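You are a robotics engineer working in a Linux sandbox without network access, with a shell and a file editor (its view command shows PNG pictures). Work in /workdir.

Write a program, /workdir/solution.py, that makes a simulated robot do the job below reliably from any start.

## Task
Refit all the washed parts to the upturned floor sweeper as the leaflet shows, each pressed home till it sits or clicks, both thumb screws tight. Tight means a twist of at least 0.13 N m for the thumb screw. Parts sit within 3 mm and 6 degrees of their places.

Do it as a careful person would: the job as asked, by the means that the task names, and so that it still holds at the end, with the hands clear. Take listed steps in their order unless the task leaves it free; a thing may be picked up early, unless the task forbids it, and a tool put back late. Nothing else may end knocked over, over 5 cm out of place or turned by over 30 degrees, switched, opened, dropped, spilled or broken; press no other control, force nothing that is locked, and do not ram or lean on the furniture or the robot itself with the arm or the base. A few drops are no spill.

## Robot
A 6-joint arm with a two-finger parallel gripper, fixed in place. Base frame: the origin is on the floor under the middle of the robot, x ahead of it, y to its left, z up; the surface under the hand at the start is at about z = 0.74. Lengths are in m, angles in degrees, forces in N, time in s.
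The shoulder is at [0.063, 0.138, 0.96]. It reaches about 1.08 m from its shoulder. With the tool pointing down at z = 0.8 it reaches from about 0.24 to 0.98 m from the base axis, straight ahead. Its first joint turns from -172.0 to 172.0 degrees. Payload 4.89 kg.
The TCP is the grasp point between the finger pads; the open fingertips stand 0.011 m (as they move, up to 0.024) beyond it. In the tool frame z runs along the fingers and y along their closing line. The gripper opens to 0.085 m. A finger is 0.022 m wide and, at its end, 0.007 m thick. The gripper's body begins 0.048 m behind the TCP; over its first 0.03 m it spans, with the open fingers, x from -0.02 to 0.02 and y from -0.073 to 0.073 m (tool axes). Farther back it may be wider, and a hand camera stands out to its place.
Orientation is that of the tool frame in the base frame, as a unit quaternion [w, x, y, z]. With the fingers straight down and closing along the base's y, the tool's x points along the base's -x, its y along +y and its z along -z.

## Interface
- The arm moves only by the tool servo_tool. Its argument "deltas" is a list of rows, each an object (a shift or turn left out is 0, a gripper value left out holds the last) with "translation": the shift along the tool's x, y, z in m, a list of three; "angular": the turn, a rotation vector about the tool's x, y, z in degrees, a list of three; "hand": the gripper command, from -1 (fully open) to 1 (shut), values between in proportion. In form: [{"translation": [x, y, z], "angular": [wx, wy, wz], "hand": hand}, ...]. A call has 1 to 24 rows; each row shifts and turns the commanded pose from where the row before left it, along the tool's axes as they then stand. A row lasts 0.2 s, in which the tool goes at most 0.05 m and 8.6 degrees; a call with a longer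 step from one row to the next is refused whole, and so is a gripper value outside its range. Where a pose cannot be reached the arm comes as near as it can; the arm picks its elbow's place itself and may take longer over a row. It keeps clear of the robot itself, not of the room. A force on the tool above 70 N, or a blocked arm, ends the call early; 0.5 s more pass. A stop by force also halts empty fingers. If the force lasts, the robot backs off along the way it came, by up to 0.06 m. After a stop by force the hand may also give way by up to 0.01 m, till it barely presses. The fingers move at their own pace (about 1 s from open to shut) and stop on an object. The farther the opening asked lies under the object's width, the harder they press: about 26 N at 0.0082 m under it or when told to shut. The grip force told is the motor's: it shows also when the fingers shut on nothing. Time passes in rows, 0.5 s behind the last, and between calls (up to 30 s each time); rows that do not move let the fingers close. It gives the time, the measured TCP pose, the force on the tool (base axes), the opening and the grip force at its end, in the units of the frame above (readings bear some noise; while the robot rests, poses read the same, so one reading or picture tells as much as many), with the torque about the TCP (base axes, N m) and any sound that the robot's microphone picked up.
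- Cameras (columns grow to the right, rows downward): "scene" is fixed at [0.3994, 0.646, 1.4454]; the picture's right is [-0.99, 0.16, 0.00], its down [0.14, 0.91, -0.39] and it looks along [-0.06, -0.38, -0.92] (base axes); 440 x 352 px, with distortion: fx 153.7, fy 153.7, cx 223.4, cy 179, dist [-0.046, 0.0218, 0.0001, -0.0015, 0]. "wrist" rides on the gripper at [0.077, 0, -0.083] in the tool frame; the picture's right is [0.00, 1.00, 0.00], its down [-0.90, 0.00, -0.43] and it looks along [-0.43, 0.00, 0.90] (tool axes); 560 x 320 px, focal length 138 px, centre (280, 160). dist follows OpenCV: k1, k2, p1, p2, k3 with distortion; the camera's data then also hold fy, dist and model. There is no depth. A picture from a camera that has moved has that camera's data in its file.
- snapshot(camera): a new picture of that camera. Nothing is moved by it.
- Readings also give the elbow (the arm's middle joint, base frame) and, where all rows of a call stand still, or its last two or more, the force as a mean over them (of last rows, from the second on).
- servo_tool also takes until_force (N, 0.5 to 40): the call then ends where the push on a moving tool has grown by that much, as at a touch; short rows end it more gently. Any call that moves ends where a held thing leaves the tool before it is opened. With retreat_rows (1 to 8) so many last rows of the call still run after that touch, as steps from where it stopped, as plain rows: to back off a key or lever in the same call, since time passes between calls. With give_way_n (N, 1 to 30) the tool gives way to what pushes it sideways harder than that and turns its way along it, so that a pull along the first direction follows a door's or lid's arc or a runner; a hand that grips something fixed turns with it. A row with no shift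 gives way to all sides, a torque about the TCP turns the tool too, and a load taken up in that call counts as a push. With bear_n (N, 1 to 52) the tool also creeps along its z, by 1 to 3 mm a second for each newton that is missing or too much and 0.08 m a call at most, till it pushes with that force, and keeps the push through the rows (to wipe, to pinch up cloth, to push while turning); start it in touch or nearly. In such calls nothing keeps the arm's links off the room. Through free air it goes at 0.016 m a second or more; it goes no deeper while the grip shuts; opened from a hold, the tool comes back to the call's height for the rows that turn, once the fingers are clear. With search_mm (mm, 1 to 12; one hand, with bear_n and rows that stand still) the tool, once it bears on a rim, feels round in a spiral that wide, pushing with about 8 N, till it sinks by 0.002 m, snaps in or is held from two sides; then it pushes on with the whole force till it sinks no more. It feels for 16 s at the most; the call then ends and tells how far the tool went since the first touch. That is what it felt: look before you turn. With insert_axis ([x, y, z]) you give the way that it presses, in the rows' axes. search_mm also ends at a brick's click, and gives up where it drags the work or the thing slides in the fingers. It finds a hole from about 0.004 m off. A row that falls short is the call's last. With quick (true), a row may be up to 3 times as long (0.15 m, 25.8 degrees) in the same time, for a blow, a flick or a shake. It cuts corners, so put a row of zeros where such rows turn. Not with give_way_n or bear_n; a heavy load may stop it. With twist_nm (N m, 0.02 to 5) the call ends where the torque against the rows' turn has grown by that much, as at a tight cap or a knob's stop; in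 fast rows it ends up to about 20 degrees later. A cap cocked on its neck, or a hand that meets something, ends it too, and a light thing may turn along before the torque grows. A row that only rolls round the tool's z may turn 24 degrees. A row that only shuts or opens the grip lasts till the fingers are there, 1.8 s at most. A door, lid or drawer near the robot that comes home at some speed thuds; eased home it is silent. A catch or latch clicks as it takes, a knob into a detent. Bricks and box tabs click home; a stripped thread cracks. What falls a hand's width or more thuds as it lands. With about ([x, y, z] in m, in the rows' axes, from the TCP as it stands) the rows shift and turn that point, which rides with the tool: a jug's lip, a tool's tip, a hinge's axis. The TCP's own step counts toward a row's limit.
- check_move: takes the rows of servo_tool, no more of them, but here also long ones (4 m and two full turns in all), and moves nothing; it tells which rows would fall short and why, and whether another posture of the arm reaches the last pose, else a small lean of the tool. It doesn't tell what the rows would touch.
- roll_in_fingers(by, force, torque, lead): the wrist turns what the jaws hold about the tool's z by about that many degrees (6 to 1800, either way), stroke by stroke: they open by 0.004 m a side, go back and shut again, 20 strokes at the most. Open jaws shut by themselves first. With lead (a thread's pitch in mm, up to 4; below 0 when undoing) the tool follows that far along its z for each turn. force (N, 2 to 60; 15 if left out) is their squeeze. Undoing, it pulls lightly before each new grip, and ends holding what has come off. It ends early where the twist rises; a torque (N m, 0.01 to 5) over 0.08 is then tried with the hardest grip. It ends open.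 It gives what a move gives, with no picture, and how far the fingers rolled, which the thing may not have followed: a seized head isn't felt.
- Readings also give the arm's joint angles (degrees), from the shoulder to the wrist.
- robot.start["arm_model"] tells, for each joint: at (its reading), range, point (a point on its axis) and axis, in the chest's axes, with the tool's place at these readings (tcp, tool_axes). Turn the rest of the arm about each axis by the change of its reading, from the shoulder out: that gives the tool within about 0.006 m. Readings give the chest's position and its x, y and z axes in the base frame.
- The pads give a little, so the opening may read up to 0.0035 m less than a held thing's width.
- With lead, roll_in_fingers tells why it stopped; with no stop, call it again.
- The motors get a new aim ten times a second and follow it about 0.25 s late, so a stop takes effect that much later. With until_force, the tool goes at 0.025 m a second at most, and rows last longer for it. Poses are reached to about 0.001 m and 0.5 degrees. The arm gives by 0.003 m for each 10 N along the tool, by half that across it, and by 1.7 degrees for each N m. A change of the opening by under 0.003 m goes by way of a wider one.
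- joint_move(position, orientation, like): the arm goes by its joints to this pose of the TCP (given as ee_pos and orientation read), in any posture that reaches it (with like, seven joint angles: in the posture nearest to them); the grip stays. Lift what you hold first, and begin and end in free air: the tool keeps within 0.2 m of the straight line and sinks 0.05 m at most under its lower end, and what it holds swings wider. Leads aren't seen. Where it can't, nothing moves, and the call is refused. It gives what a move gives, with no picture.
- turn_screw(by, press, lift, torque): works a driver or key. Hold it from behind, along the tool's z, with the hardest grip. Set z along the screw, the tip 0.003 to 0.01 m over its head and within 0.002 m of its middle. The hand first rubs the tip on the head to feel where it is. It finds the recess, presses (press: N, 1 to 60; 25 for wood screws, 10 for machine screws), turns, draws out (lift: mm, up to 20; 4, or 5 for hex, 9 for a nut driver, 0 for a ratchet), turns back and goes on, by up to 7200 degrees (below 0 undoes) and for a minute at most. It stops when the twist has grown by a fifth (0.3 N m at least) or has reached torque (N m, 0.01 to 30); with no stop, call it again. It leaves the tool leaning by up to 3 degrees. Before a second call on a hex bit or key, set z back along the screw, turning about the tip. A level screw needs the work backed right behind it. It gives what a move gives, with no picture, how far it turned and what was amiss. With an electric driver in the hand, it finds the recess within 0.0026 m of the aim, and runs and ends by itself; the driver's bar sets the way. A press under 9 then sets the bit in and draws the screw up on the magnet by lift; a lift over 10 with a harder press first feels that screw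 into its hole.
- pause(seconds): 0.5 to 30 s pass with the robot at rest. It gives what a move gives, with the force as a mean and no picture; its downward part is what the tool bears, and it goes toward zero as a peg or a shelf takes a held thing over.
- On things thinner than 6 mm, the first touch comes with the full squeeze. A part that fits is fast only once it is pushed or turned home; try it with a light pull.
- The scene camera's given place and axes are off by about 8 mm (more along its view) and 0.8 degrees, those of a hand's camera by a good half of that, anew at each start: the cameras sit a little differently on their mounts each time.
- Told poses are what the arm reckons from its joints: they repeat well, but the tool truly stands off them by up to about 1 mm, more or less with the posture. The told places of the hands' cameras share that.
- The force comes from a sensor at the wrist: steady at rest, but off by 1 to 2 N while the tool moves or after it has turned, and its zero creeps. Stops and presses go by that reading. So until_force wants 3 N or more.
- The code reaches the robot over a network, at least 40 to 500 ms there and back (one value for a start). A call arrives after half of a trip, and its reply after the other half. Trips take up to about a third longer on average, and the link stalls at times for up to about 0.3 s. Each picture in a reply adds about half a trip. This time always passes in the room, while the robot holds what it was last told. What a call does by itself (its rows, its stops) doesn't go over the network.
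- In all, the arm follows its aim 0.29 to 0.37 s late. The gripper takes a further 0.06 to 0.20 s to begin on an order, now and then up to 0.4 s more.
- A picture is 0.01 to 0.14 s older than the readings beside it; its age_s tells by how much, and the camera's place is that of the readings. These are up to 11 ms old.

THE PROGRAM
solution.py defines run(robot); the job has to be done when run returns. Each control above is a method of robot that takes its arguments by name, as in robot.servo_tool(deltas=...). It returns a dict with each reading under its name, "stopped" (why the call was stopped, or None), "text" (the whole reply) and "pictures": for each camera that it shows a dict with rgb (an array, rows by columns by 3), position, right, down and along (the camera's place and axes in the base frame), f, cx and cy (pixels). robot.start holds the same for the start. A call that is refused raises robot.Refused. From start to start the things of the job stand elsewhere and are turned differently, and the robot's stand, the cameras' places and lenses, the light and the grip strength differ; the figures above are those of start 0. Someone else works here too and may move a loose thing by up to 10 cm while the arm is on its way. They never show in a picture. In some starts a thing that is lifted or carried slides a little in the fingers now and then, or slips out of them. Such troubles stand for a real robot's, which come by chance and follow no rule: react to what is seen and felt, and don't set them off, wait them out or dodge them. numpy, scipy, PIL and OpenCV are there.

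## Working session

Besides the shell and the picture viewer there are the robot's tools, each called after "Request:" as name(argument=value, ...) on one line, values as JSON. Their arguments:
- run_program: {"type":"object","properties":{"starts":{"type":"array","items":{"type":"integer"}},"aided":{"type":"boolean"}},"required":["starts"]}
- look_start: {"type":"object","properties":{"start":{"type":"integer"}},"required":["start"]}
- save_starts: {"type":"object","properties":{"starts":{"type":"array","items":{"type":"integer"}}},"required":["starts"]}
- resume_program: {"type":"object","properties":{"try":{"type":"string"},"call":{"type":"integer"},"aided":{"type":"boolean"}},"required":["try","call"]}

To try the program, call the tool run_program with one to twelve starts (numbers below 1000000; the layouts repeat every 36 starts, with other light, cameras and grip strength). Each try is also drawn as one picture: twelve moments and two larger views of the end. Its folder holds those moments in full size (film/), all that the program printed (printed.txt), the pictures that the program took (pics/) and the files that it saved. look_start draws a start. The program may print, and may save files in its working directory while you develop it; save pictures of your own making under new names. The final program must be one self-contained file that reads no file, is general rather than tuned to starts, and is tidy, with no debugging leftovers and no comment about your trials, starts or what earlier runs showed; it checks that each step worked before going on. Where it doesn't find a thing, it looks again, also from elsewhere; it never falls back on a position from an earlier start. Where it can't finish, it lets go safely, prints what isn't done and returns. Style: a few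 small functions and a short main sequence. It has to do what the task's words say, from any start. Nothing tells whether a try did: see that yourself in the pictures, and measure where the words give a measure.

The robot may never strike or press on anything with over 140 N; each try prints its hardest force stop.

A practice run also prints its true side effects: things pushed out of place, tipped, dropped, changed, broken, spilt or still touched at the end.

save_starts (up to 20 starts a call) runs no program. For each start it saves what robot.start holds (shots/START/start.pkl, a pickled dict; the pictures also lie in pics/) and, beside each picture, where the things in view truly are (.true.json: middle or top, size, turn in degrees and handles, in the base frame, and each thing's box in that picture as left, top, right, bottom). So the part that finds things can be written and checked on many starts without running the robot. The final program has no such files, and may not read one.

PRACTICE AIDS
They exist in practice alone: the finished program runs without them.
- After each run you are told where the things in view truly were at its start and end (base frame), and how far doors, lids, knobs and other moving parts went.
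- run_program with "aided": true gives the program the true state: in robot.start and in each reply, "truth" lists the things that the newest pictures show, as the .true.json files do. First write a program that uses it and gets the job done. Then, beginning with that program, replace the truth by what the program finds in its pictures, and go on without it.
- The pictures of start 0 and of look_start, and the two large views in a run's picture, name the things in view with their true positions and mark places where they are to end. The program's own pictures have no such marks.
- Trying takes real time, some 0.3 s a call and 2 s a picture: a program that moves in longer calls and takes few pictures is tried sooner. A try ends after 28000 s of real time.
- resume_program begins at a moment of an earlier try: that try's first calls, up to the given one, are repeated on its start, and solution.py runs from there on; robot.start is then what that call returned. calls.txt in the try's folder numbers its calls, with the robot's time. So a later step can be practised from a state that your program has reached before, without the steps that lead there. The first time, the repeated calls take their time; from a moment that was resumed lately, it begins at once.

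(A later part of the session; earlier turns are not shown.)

Request:
run_program(starts=[0,2], aided=true)

```text
start 0: the program ran to its end; ended at 988 s after 370 calls; force stops 0; side effects: none; picture: runs/011_start0/film.png
truly, at the start (base frame, m): floor sweeper body middle [0.395, 0.452, 0.776], turned -45.0 degrees; roller bearing middle [0.108, 0.483, 0.754], turned 17.0 degrees; roller bearing middle [0.323, 0.695, 0.754], turned -75.0 degrees; brush roller middle [0.134, 0.603, 0.762], turned -44.0 degrees; battery pack middle [0.212, 0.679, 0.758], turned -6.0 degrees; battery cover middle [-0.026, 0.747, 0.747], turned 59.0 degrees; pleated filter middle [0.808, 0.18, 0.757], turned 146.0 degrees; pleated filter middle [0.358, 0.765, 0.757], turned -115.0 degrees; wheel unit middle [0.633, 0.37, 0.769], turned 76.0 degrees; corner brush middle [0.21, 0.869, 0.751], turned 175.0 degrees; thumb screw middle [0.177, 0.482, 0.756], turned -47.0 degrees; wheel unit middle [0.811, 0.421, 0.769], turned -101.0 degrees; corner brush middle [0.742, 0.223, 0.751], turned -117.0 degrees; thumb screw middle [0.17, 0.758, 0.756], turned -179.0 degrees; roller guard middle [0.514, 0.138, 0.753], turned -40.0 degrees; wiper strip middle [0.695, 0.275, 0.753], turned -145.0 degrees
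truly, at the end (base frame, m): floor sweeper body middle [0.401, 0.442, 0.776], turned -46.0 degrees; brush roller middle [0.413, 0.453, 0.79], turned 134.0 degrees; battery cover middle [0.357, 0.398, 0.809], turned -46.0 degrees; wheel unit middle [0.33, 0.538, 0.804], turned 134.0 degrees; corner brush middle [0.382, 0.315, 0.813], turned -166.0 degrees; thumb screw middle [0.312, 0.445, 0.809], turned 20.0 degrees; wheel unit middle [0.495, 0.369, 0.804], turned 135.0 degrees; corner brush middle [0.264, 0.435, 0.813], turned -164.0 degrees; thumb screw middle [0.401, 0.353, 0.809], turned 119.0 degrees; roller guard middle [0.412, 0.453, 0.807], turned -46.0 degrees; wiper strip middle [0.446, 0.486, 0.808], turned 134.0 degrees; front caster middle [0.314, 0.358, 0.811], turned 134.0 degrees; dust cup lid middle [0.474, 0.513, 0.818], turned -46.0 degrees; roller holder middle [0.122, 0.59, 0.753], turned -44.0 degrees; leaflet middle [0.651, 0.653, 0.873], turned -45.0 degrees

start 2: the program ran to its end; ended at 657 s after 263 calls; force stops 0; side effects: none; picture: runs/011_start2/film.png
truly, at the start (base frame, m): floor sweeper body middle [0.395, 0.452, 0.776], turned -45.0 degrees; roller bearing middle [0.271, 0.863, 0.754], turned -119.0 degrees; roller bearing middle [0.256, 0.806, 0.754], turned 162.0 degrees; brush roller middle [0.124, 0.593, 0.762], turned -53.0 degrees; battery pack middle [0.2, 0.768, 0.758], turned -29.0 degrees; battery cover middle [0.223, 0.623, 0.747], turned -44.0 degrees; pleated filter middle [0.429, 0.205, 0.757], turned 115.0 degrees; pleated filter middle [-0.036, 0.72, 0.757], turned 59.0 degrees; wheel unit middle [0.717, 0.178, 0.769], turned 43.0 degrees; corner brush middle [0.286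, 0.692, 0.751], turned 41.0 degrees; thumb screw middle [0.344, 0.666, 0.756], turned -59.0 degrees; wheel unit middle [0.656, 0.41, 0.769], turned -130.0 degrees; corner brush middle [0.708, 0.333, 0.751], turned -121.0 degrees; thumb screw middle [0.278, 0.308, 0.756], turned 21.0 degrees; roller guard middle [0.555, 0.117, 0.753], turned -45.0 degrees; wiper strip middle [0.562, 0.209, 0.753], turned -57.0 degrees
truly, at the end (base frame, m): floor sweeper body middle [0.398, 0.455, 0.776], turned -45.0 degrees; brush roller middle [0.409, 0.467, 0.79], turned 135.0 degrees; battery cover middle [0.356, 0.411, 0.809], turned 135.0 degrees; wheel unit middle [0.717, 0.178, 0.769], turned 43.0 degrees; corner brush middle [0.286, 0.692, 0.751], turned 41.0 degrees; thumb screw middle [0.308, 0.456, 0.809], turned -134.0 degrees; wheel unit middle [0.656, 0.41, 0.769], turned -130.0 degrees; corner brush middle [0.708, 0.333, 0.751], turned -121.0 degrees; thumb screw middle [0.278, 0.308, 0.756], turned 21.0 degrees; roller guard middle [0.409, 0.466, 0.807], turned -45.0 degrees; wiper strip middle [0.442, 0.499, 0.807], turned -45.0 degrees; front caster middle [0.086, 0.817, 0.761], turned -123.0 degrees; dust cup middle [0.469, 0.527, 0.792], turned 135.0 degrees; dust cup lid middle [0.469, 0.527, 0.817], turned -45.0 degrees; roller holder middle [0.11, 0.583, 0.753], turned -53.0 degrees; leaflet middle [0.561, 0.712, 0.873], turned -48.0 degrees
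```

```bash
cd /workdir; ./lg runs/011_start0 | grep -E "^sweeper|=====|bear_n|^off|^loose|^tight|touch|TROUBLE|roll_|fingers r|heard|^track" | cut -c1-250
```

```text
sweeper 0.91 [395.14 451.28 801.81 0. 0. -45.24] [-2.94 1.24 -7.16 -0.3 -0.09 0.62] [0.98 1.01 1.01]
===== Step(kind=bearing, place=(-79.5, 16, -30), entry=12, top=28, presses=[3.5])
loose 0.62 [0.67 0.18 -0.04 -0. -2.11 -0.01]
tight 0.57 [-0.1 0.15 -0. -0. -0. -0.01]
track 0.91 [0.08 -0.11 -0.01 0. 0. -0.]
off [0.05 0.22 15.79 0.18 -0.2 0.07]
off [-0.42 0.62 10.4 0.24 -0.05 0.07]
 #43 servo 2 {bear_n: 10, search_mm: 3} p [352.3 514.5 814.2] F [4.1 5.7 7.5] w 27.9 g 25.6 {the tool went since the first touch: [-0.0003, -0.0023, 0.0001]}
off [0.73 -1.38 0.22 0.83 0.32 0.69]
touch 0.3
===== Step(kind=bearing, place=(79.5, 16, -30), entry=12, top=28, presses=[-3.5])
loose 0.5 [0.1 0.17 -0.04 -0. -0.56 0.]
tight 0.51 [-0.02 0.17 -0. -0. -0. 0.]
track 0.55 [1.16 -0.89 0. 0. -0. -0.3]
off [-0.85 -0.11 15.3 0.11 0.05 0.15]
off [-0.82 0.04 1.71 0.21 0.09 0.15]
touch 0.71
===== Step(kind=roller, place=(0, 16, -12), entry=14, top=17, presses=[0])
loose 0.44 [-1.18 -0.23 -0.64 0. 0.07 -0.16]
tight 0.26 [-0.08 -0.21 -0. 0. 0. -0.16]
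track 0.94 [-0.12 -0.82 0.01 -0. 0. 0.07]
off [-0.4 0.53 16.98 -0.15 -0.04 -0.01]
off [-0.42 -0.09 6.68 -0.3 0.02 -0.01]
touch -0.41
===== Step(kind=guard, place=(0, 16, -8), entry=8, top=26, presses=[-82, 82])
loose 0.2 [0.08 -0.11 0.71 -0. -0.13 -0.15]
tight 0.19 [0.03 -0.09 0. -0. -0. -0.13]
track 0.85 [-0.22 0.15 -0. 0. 0. -0.05]
off [-0.2 -0.29 11.18 0.18 0.08 -0.14]
off [-0.21 0.27 2.58 0.18 0.08 -0.14]
 #104 servo 10 {until_force: 20} p [348.2 518.9 844.1] F [0.4 0.6 1.4] w 0.0 g 15.5 STOP9 {heard: snap}
touch 0.19
touch 0.09
===== Step(kind=wiper, place=(0, 63, -9), entry=9, top=26, presses=[0])
loose 0.58 [-0.42 -0.13 0.72 0. -0.86 -0.04]
tight 0.6 [-0.21 -0.14 -0. 0. -0. -0.04]
track 0.53 [-0.05 0.02 0. 0. -0. 0.02]
off [-0.35 0.2 12.38 -0.1 -0.04 0.15]
off [-0.42 -0.01 2.18 -0.1 -0.04 0.15]
 #121 servo 2 p [440. 493.2 832.3] F [-0.2 -0.3 0.8] w 7.9 g 0.1 {heard: snap}
touch 0.89
===== Step(kind=cup, place=(0, 102, -32), entry=32, top=30, presses=[0])
loose 0.52 [-0.18 -0.25 0.43 0. -0.23 -0.09]
tight 0.52 [-0.17 -0.25 0. 0. -0. -0.09]
track 0.49 [0.15 -0.28 0. -0. -0. -0.06]
off [0.63 -0.48 34.48 -0.06 -0.25 -0.35]
off [0.53 -0.38 29.48 -0.1 -0.14 -0.25]
 #139 servo 2 {bear_n: 10, search_mm: 3} p [467.7 521.2 824.] F [-0.4 -1.9 0.9] w 49.9 g 25.4 STOP2: it sank and bears again, or is held from two sides {the tool went since the first touch: [-0.0001, -0.0004, -0.0076], heard: snap, pop}
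off [-0.01 0.01 0.08 0.47 -0.02 0.47]
touch 0.09
===== Step(kind=battery, place=(0, -62, -25), entry=25, top=37, presses=[0])
loose 0.77 [-1.29 -0.36 0.79 -0. -0.46 -0.05]
tight 0.74 [-0.67 -0.4 -0. -0. -0. -0.05]
track 0.52 [0.74 -0.39 -0.01 -0. -0. -0.03]
off [-0.08 0.03 27.68 0.06 0.17 0.25]
off [-0.27 0.68 1.28 0.17 0.21 -0.26]
touch -0.91
===== Step(kind=filter, place=(-26.75, 102, -29), entry=41, top=35, presses=[0])
loose 0.78 [0.99 -0.27 -0.68 0. -1.76 -0.04]
tight 0.78 [0.45 -0.27 0. 0. -0. -0.04]
track 0.41 [-0.74 0.21 -0.01 0. 0. -0.01]
off [-0.04 0.9 44.49 0.19 0.21 -0.3]
off [0.1 0.91 39.69 0.19 0.21 -0.2]
 #175 servo 2 {bear_n: 10, search_mm: 3} p [449.1 540.3 821.1] F [-0.3 0.3 1.3] w 12.1 g 25.6 STOP2: it sank and bears again, or is held from two sides {the tool went since the first touch: [-0.0007, -0.0002, -0.0381]}
off [0.11 0.04 1.39 -0. 0.04 -0.3]
touch 1.2
===== Step(kind=filter, place=(26.75, 102, -29), entry=41, top=35, presses=[0])
loose 0.79 [1.18 -0.03 -0.35 0. -1.79 0.01]
tight 0.69 [0.64 -0.02 0. 0. -0. -0.01]
track 0.46 [-0.1 0.53 -0.01 -0. -0. -0.01]
off [-0.35 0.04 43.6 0.1 0.27 0.03]
off [-0.61 0.45 1.5 -0. 0.32 0.03]
touch 1.21
===== Step(kind=lid, place=(0, 102, 7), entry=5, top=13, presses=[0])
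loose 0.62 [1.72 -0.22 0.05 0. 0.32 -0.1]
tight 0.53 [-0.18 -0.22 -0. 0. 0. -0.12]
track 0.49 [-0.26 -0.28 -0. -0. -0. 0.11]
off [-0.24 0.04 8.11 0.15 0.1 -0.02]
off [-0.39 -0.5 2.41 -0.11 0.12 -0.06]
 #212 servo 2 p [467.3 522. 836.2] F [-0.6 0. -0.3] w 53.9 g 0.1 {heard: snap}
touch 2.51
===== Step(kind=cover, place=(0, -62, 0), entry=12, top=15, presses=[0])
loose 0.18 [-1.2 -0.06 -0.05 -0. 0.77 -0.02]
tight 0.09 [0.01 -0.08 0. -0. -0. -0.04]
track 0.41 [0.98 -0.03 0. 0. 0. -0.14]
off [0.24 -0.35 15.51 -0.02 -0.26 -0.01]
off [0.13 -0.06 11.11 -0. -0. 0.14]
 #229 servo 2 {bear_n: 10, search_mm: 3} p [351.1 405.4 826.2] F [-0.9 -1.1 0.4] w 44.9 g 25.9 STOP2: it sank and bears again, or is held from two sides {the tool went since the first touch: [0.0004, -0.0001, -0.0107]}
off [0.7 0.23 0.11 -0. -0. 0.14]
touch 0.01
===== Step(kind=screw, place=(-64, -62, -7), entry=11, top=32, presses=[])
loose 0.35 [-0.21 0.01 -0.14 -0. 0.34 0.]
tight 0.29 [-0.04 0.01 -0. -0. 0. 0.]
track 0.33 [0.31 -0.5 -0.01 -0. 0. -0.14]
off [-0.31 -0.13 13.99 -0.04 0.21 -0.01]
off [-0.08 -0.1 1.69 -0.19 0.27 -0.01]
 #251 roll_ 0 {by: 1800, force: 20, torque: 0.18, lead: 0.8} p [305.2 451.2 840.8] F [0.9 -2.2 0.3] w 35.2 g 0.0 {fingers rolled: 1140.0, strokes: 7}
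09, 0.095, 1.366]|chest position: [-0.0, -0.0, 0.96]|chest axes: [[1.0, 0.0, 0.0], [0.0, 1.0, 0.0], [0.0, 0.0, 1.0]]|fingers rolled: 1140.0|strokes: 7
 #253 roll_ 0 {by: 1800, force: 20, torque: 0.18, lead: 0.8} p [305. 451.7 840.6] F [0.3 -1.9 0.1] w 35.2 g 0.1 {fingers rolled: 900.0, strokes: 6}
9, 0.0951, 1.3669]|chest position: [-0.0, -0.0, 0.96]|chest axes: [[1.0, 0.0, 0.0], [0.0, 1.0, 0.0], [0.0, 0.0, 1.0]]|fingers rolled: 900.0|strokes: 6
 #255 roll_ 0 {by: 1800, force: 20, torque: 0.18, lead: 0.8} p [305. 451.1 840.6] F [0.2 -1.7 0.1] w 35.2 g 0.0 the twist at the wrist rose to the torque asked for {fingers rolled: 125.0, strokes: 3}
xes: [[1.0, 0.0, 0.0], [0.0, 1.0, 0.0], [0.0, 0.0, 1.0]]|fingers rolled: 125.0|strokes: 3|stopped: the twist at the wrist rose to the torque asked for
===== Step(kind=screw, place=(64, -62, -7), entry=11, top=32, presses=[])
loose 0.61 [-0.42 -0.03 -0.22 0. -0.08 -0.]
tight 0.52 [-0.1 -0.01 -0. 0. -0. -0.]
track 0.31 [-0.03 0.15 -0. -0. 0. 0.01]
off [-0.58 -0.21 13.61 -0.11 0.11 -0.27]
off [-0.51 0.01 1.41 -0.11 0.11 -0.02]
 #272 roll_ 0 {by: 1800, force: 20, torque: 0.18, lead: 0.8} p [394.6 359.8 840.1] F [0.1 -0.6 0.2] w 35.6 g 0.5 {fingers rolled: 970.0, strokes: 6}
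79, 0.0609, 1.371]|chest position: [-0.0, -0.0, 0.96]|chest axes: [[1.0, 0.0, 0.0], [0.0, 1.0, 0.0], [0.0, 0.0, 1.0]]|fingers rolled: 970.0|strokes: 6
 #274 roll_ 0 {by: 1800, force: 20, torque: 0.18, lead: 0.8} p [394.5 360.5 840.4] F [0.4 -0.7 -0.3] w 35.2 g 0.0 {fingers rolled: 900.0, strokes: 6}
148, 0.062, 1.371]|chest position: [-0.0, -0.0, 0.96]|chest axes: [[1.0, 0.0, 0.0], [0.0, 1.0, 0.0], [0.0, 0.0, 1.0]]|fingers rolled: 900.0|strokes: 6
 #276 roll_ 0 {by: 1800, force: 20, torque: 0.18, lead: 0.8} p [394.4 360. 840.4] F [-0.2 0.2 -0.6] w 35.2 g 0.1 the twist at the wrist rose to the torque asked for {fingers rolled: 301.0, strokes: 4}
xes: [[1.0, 0.0, 0.0], [0.0, 1.0, 0.0], [0.0, 0.0, 1.0]]|fingers rolled: 301.0|strokes: 4|stopped: the twist at the wrist rose to the torque asked for
===== Step(kind=caster, place=(0, -121, -14), entry=14, top=42, presses=[0])
loose 0.48 [-0.13 -0.16 0.26 0. 0.09 -0.02]
tight 0.48 [0.01 -0.16 0. 0. 0. -0.02]
track 0.37 [-0.21 -2.71 0. 0. -0. -0.09]
off [-0. 0.04 17.41 0.13 -0.26 0.19]
off [-0.33 1.02 13.31 0.11 -0. 0.3]
 #290 servo 2 {bear_n: 10, search_mm: 3} p [307.1 363.6 828.5] F [0.2 0.3 -0.2] w 29.9 g 26.0 STOP2: it sank and bears again, or is held from two sides {the tool went since the first touch: [0.0005, 0.0002, -0.0102], heard: snap}
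off [0.08 1.87 2.31 0.11 -0. 0.3]
touch 2.82
===== Step(kind=wheel, place=(-118, 16, -28), entry=28, top=58, presses=[0])
loose 0.71 [-0.78 -0.2 2.28 -0. 1.04 -0.09]
tight 0.59 [0.03 -0.12 0. -0. 0. -0.04]
track 0.39 [-0.64 0.52 -0. 0. -0. 0.19]
off [-0.05 -0.24 30.81 -0.25 0.07 -0.23]
off [0.17 -0.73 14.91 -0.25 0.07 -0.23]
 #313 servo 14 {until_force: 20} p [321.8 542.6 857.2] F [-0.6 0.5 2.8] w 0.0 g 15.7 STOP13 {heard: snap}
touch 1.31
===== Step(kind=wheel, place=(118, 16, -28), entry=28, top=58, presses=[0])
loose 0.65 [-2.3 -0.19 1.29 0. -3.5 -0.01]
tight 0.28 [-0.35 0.11 -0. -0. 0. 0.01]
track 0.26 [0.56 1.37 0. 0. 0. -0.27]
off [0.07 0.02 30.14 0.11 0.02 -0.05]
off [1.36 0.45 24.47 0.08 -0.24 0.05]
 #326 servo 2 {bear_n: 10, search_mm: 3} p [492.2 371.3 819.3] F [1.9 0.3 5.8] w 75.2 g 26.6 {the tool went since the first touch: [0.0077, -0.0064, -0.0019]}
off [11.72 1.11 9.76 0.01 -0.09 0.92]
 #332 servo 12 {until_force: 20} p [487.4 374.6 856.8] F [0.3 -0.1 2.1] w 0.0 g 20.9 STOP11 {heard: snap}
touch 0.92
===== Step(kind=brush, place=(-84, -105.5, 0), entry=10, top=16, presses=[0])
loose 0.45 [0.89 -0.18 -0.46 0. 2.67 -0.03]
tight 0.39 [-0.09 -0.14 -0. -0. 0. -0.]
track 0.51 [9.62 0.29 0. 0. 0. 0.08]
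off [-0.33 -0.16 13.64 -0.02 0.23 0.25]
off [-0.84 -0.14 2.15 -0.09 0.32 -0.33]
 #349 servo 9 {until_force: 20} p [266.7 427.8 842.1] F [-1. -0.6 1.9] w 0.0 g 16.9 STOP8 {heard: snap}
touch 0.21
===== Step(kind=brush, place=(84, -105.5, 0), entry=10, top=16, presses=[0])
loose 0.15 [0.29 -0.01 0.11 -0. 0.84 -0.]
tight 0.13 [0.01 -0.01 0. -0. 0. -0.]
track 0.32 [-1.17 0.64 -0. -0. -0. 0.7]
off [0.61 -0.26 13.94 0.02 0.19 -0.16]
off [0.69 -0.16 10.02 0.03 0.07 -0.16]
 #362 servo 2 {bear_n: 10, search_mm: 3} p [377.1 301.8 829.5] F [-0.3 -0.3 -0.1] w 23.5 g 25.8 STOP2: it sank and bears again, or is held from two sides {the tool went since the first touch: [-0.0017, -0.0014, -0.0097], heard: snap}
off [2.56 0.79 0.01 0.26 0.1 -0.05]
touch 0.32
```

View /workdir/runs/011_start0/film.png

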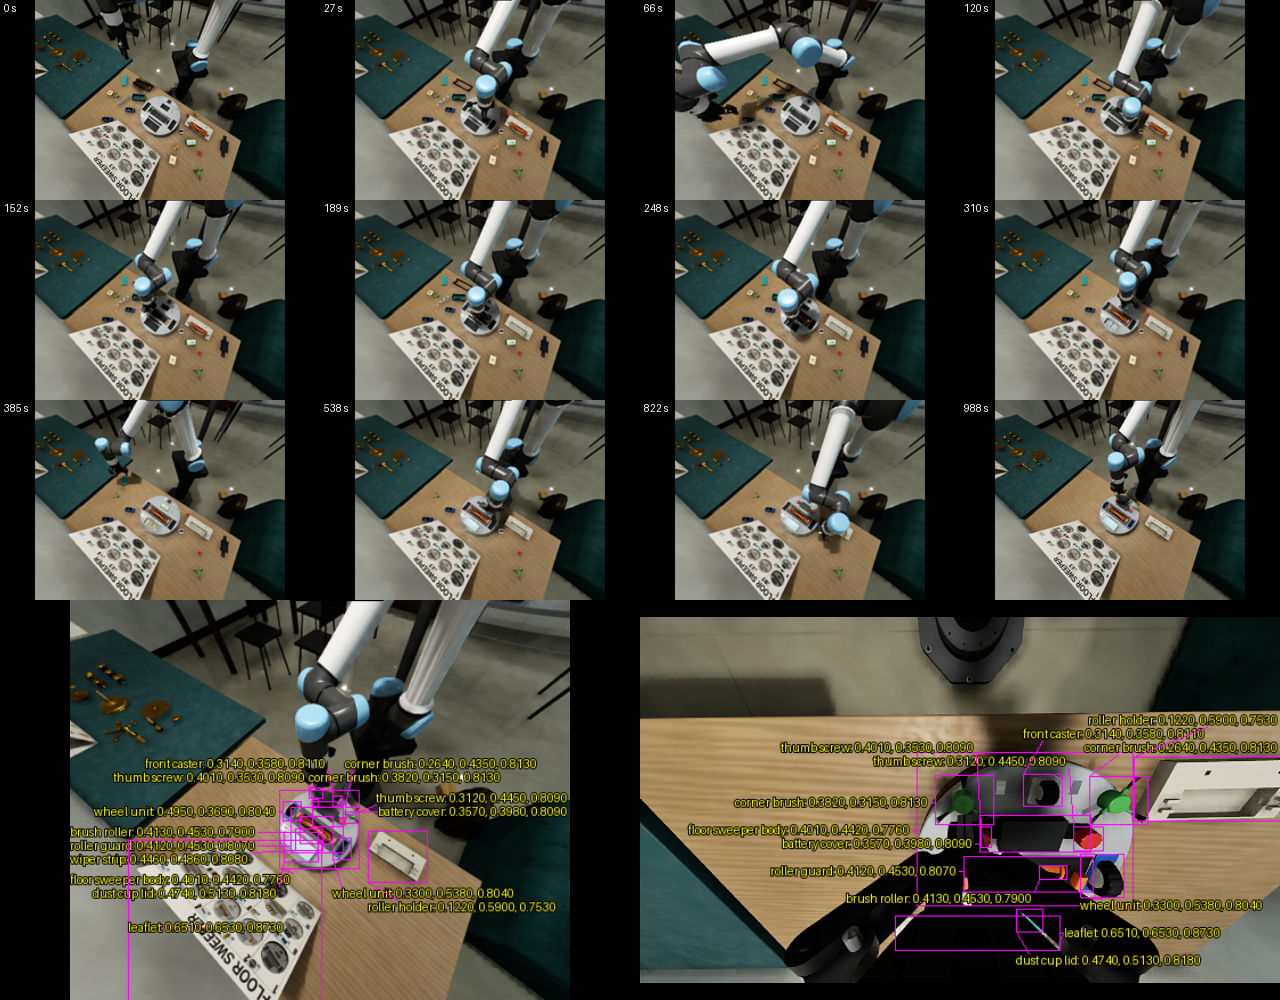

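```bash
cd /workdir && wc -l src/*.py dev/*.py && ./lg runs/011_start2 | tail -80
```

```text
   30 src/00_head.py
  146 src/10_geometry.py
   82 src/20_models.py
  161 src/30_vision.py
  132 src/35_find.py
   90 src/40_arm.py
  170 src/50_bench.py
   60 src/60_handle.py
   34 dev/base0.py
   44 dev/bodycal.py
   44 dev/lib.py
   20 dev/log.py
   63 dev/mfit.py
   38 dev/sfm.py
   40 dev/survey.py
   15 dev/t1.py
   10 dev/t_survey.py
   21 dev/vw.py
   65 dev/x1.py
 1265 total
touch 1.24
 #221 servo 2 p [469.7 528.7 880.2] F [0.2 0. 0.] w 0.0 g 17.0 
===== Step(kind=cover, place=(0, -62, 0), entry=12, top=15, presses=[0])
grip cover 0.02 [0. -0. 24.73 0. -0. 180.] [3. 4.]
 #222 servo 24 p [251.6 613.2 899.7] F [5.2 -2.5 2.8] w 85.2 g 0.1 
 #223 servo 6 p [222.6 624.7 819.4] F [5.4 -2.7 2.8] w 85.2 g 0.1 
 #224 snap t=322
close 1.45 [1.56 -0.68 -0. 0. -0. -0.33]
 TRUTH rel [-0.59 -0.23 7.] yaw -0.14 tilt 0 foot -62.0
 #225 servo 2 p [223.5 622.5 804.2] F [5.5 -2.5 3.] w 55.2 g 0.0 
 #226 servo 9 {until_force: 6} p [223.5 622.9 764.1] F [-0.3 0.4 -0.1] w 55.2 g 0.1 
 #227 servo 2 p [223.5 622.9 764.1] F [-0.3 0.4 -0.1] w 44.9 g 22.8 
in hand vs plan [0.18 0.01 -0.63 0.15 0.06 -0.19]
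 #228 servo 4 p [223.4 622.7 819.3] F [0. 0. -0.6] w 44.9 g 22.8 
 #229 servo 24 p [335.2 445.2 899.7] F [-4.5 2.4 -2.9] w 44.9 g 22.7 
 #230 servo 7 p [354.4 411.7 849.5] F [-5.7 2.2 -2.9] w 44.9 g 22.4 
 #231 snap t=332
loose 0.2 [0.22 0.1 0.78 -0. -1.71 0.05]
tight 0.11 [0.05 0.01 0. 0. -0. -0.]
 TRUTH rel [0.29 0.12 7.6] yaw 0.56 tilt 0 foot 23.0
track 0.38 [0.7 -0.22 0. 0. -0. -0.15]
end 1.5
 #232 servo 2 p [354.5 411.8 840.8] F [-5.6 2.3 -2.9] w 44.9 g 22.3 
off [0.14 -0.41 15. -0.2 0.11 -0.09]
 #233 servo 8 {until_force: 5} p [354.8 412.1 827.4] F [-0.2 -0.2 -0.3] w 44.9 g 22.4 
off [0.14 -0.83 1.6 -0.2 0.11 -0.09]
 #234 servo 2 p [354.8 412.1 827.5] F [-0.1 -0.3 -0.1] w 49.2 g 0.2 
 #235 servo 2 p [354.8 412.1 867.9] F [0.2 -0.3 -0.5] w 49.2 g 0.1 
 #236 snap t=337
 TRUTH rel [-0.23 -0.82 7.3] yaw -0.06 tilt 0 foot 0.0
 #237 servo 2 p [354.5 411.6 851.6] F [0.4 0.1 0.] w 0.0 g 13.3 
 #238 servo 2 p [354.5 411.6 851.6] F [0.2 0.5 -0.3] w 0.0 g 12.8 
 #239 servo 9 {until_force: 20} p [354.5 411.5 840.7] F [-0.2 -0.3 1.9] w 0.0 g 13.0 STOP8 
touch -0.09
 #240 servo 2 p [354.2 411.5 875.] F [0.5 0. -0.3] w 0.0 g 13.3 
 #241 snap t=342
 TRUTH rel [-0.23 -0.82 7.3] yaw -0.06 tilt 0 foot 0.0
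===== Step(kind=screw, place=(-64, -62, -7), entry=11, top=32, presses=[])
grip screw 0.48 [-0. 0. 45.47 0. -0. 0.] [12.23 9.63]
 #242 servo 14 p [344.1 666.7 838.8] F [2.3 -1.2 1.3] w 85.2 g 0.0 
 #243 snap t=346
 #244 servo 3 p [410. 689.2 838.8] F [2.1 -1.4 1.1] w 85.2 g 0.1 
 #245 snap t=347
close 1.51 [0.47 -0.13 -1.39 -0.28 0.17 0.98]
 TRUTH rel [-0.84 -0.79 19.1] yaw -78.96 tilt 0 foot -62.0
 #246 servo 3 p [344.3 666.7 822.2] F [2.7 -0.9 0.9] w 33.6 g 0.0 
 #247 servo 9 {until_force: 6} p [344.5 666.6 782.1] F [-0.4 0.1 0.] w 33.6 g 0.1 
 #248 servo 2 p [344.5 666.6 782.2] F [-0.6 0.4 0.3] w 23.5 g 22.6 
in hand vs plan [-0.22 0.29 -0.16 0.07 0.12 0.07]
 #249 servo 4 p [344.5 666.8 837.] F [-0.4 -0.2 -0.3] w 23.5 g 22.8 
 #250 servo 12 p [308.2 457.3 864.] F [-2.2 0.7 -0.7] w 23.5 g 23.0 
 #251 snap t=353
loose 0.61 [-0.55 0.01 0.41 0. 0.03 -0.]
tight 0.55 [-0.05 0.01 -0. 0. -0. -0.]
 TRUTH rel [-0.51 -0.27 19.3] yaw -79.34 tilt 1 foot 19.0
track 0.38 [0.2 0.23 -0. -0. -0. 0.16]
end 1.5
 #252 servo 2 p [309.3 457.3 853.8] F [-2. 0.7 -0.6] w 23.5 g 22.3 
off [-0.05 0.77 13.8 0.15 0.04 0.12]
 #253 servo 8 {until_force: 5} p [308.8 456.7 841.5] F [-1.2 -1.9 0.] w 23.5 g 22.5 
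off [-0.14 -0.17 1.5 -0.07 -0.02 0.12]
 #254 servo 2 p [309. 456.9 841.7] F [0.2 -0.5 0.1] w 27.6 g 0.2 
 #255 roll_ 0 {by: 1800, force: 20, torque: 0.18, lead: 0.8} p [308.9 456.2 839.5] F [-2.4 1.2 -0.7] w 35.5 g 0.0 {fingers rolled: 970.0, strokes: 6}
098, 1.3649]|chest position: [0.0001, 0.0001, 0.9599]|chest axes: [[1.0, 0.0, 0.0], [0.0, 1.0, 0.0], [0.0, 0.0, 1.0]]|fingers rolled: 970.0|strokes: 6
 #256 snap t=406
 TRUTH rel [0.06 -0.62 17.3] yaw 28.78 tilt 0 foot -6.0
 #257 roll_ 0 {by: 1800, force: 20, torque: 0.18, lead: 0.8} p [308.5 455.5 838.] F [-2. 0.7 -1.1] w 35.5 g 0.0 {fingers rolled: 900.0, strokes: 6}
0991, 1.365]|chest position: [0.0001, 0.0001, 0.9599]|chest axes: [[1.0, 0.0, 0.0], [0.0, 1.0, 0.0], [0.0, 0.0, 1.0]]|fingers rolled: 900.0|strokes: 6
 #258 snap t=457
 TRUTH rel [0.06 -0.62 15.3] yaw 29.78 tilt 0 foot -8.0
 #259 roll_ 0 {by: 1800, force: 20, torque: 0.18, lead: 0.8} p [308.2 455.9 838.3] F [1.1 -0.8 0.8] w 35.5 g 0.0 the twist at the wrist rose to the torque asked for {fingers rolled: 304.0, strokes: 4}
xes: [[1.0, 0.0, 0.0], [0.0, 1.0, 0.0], [0.0, 0.0, 1.0]]|fingers rolled: 304.0|strokes: 4|stopped: the twist at the wrist rose to the torque asked for
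 #260 snap t=481
 TRUTH rel [-0.81 -1.12 14.3] yaw 75.78 tilt 0 foot -9.0
 #261 servo 2 p [308.1 455.9 877.9] F [1.4 -0.7 0.] w 35.5 g 0.0 
 #262 snap t=482
 TRUTH rel [-0.81 -1.12 14.3] yaw 75.78 tilt 0 foot -9.0
===== Step(kind=screw, place=(64, -62, -7), entry=11, top=32, presses=[])
TROUBLE min() iterable argument is empty
 #263 snap t=483
```

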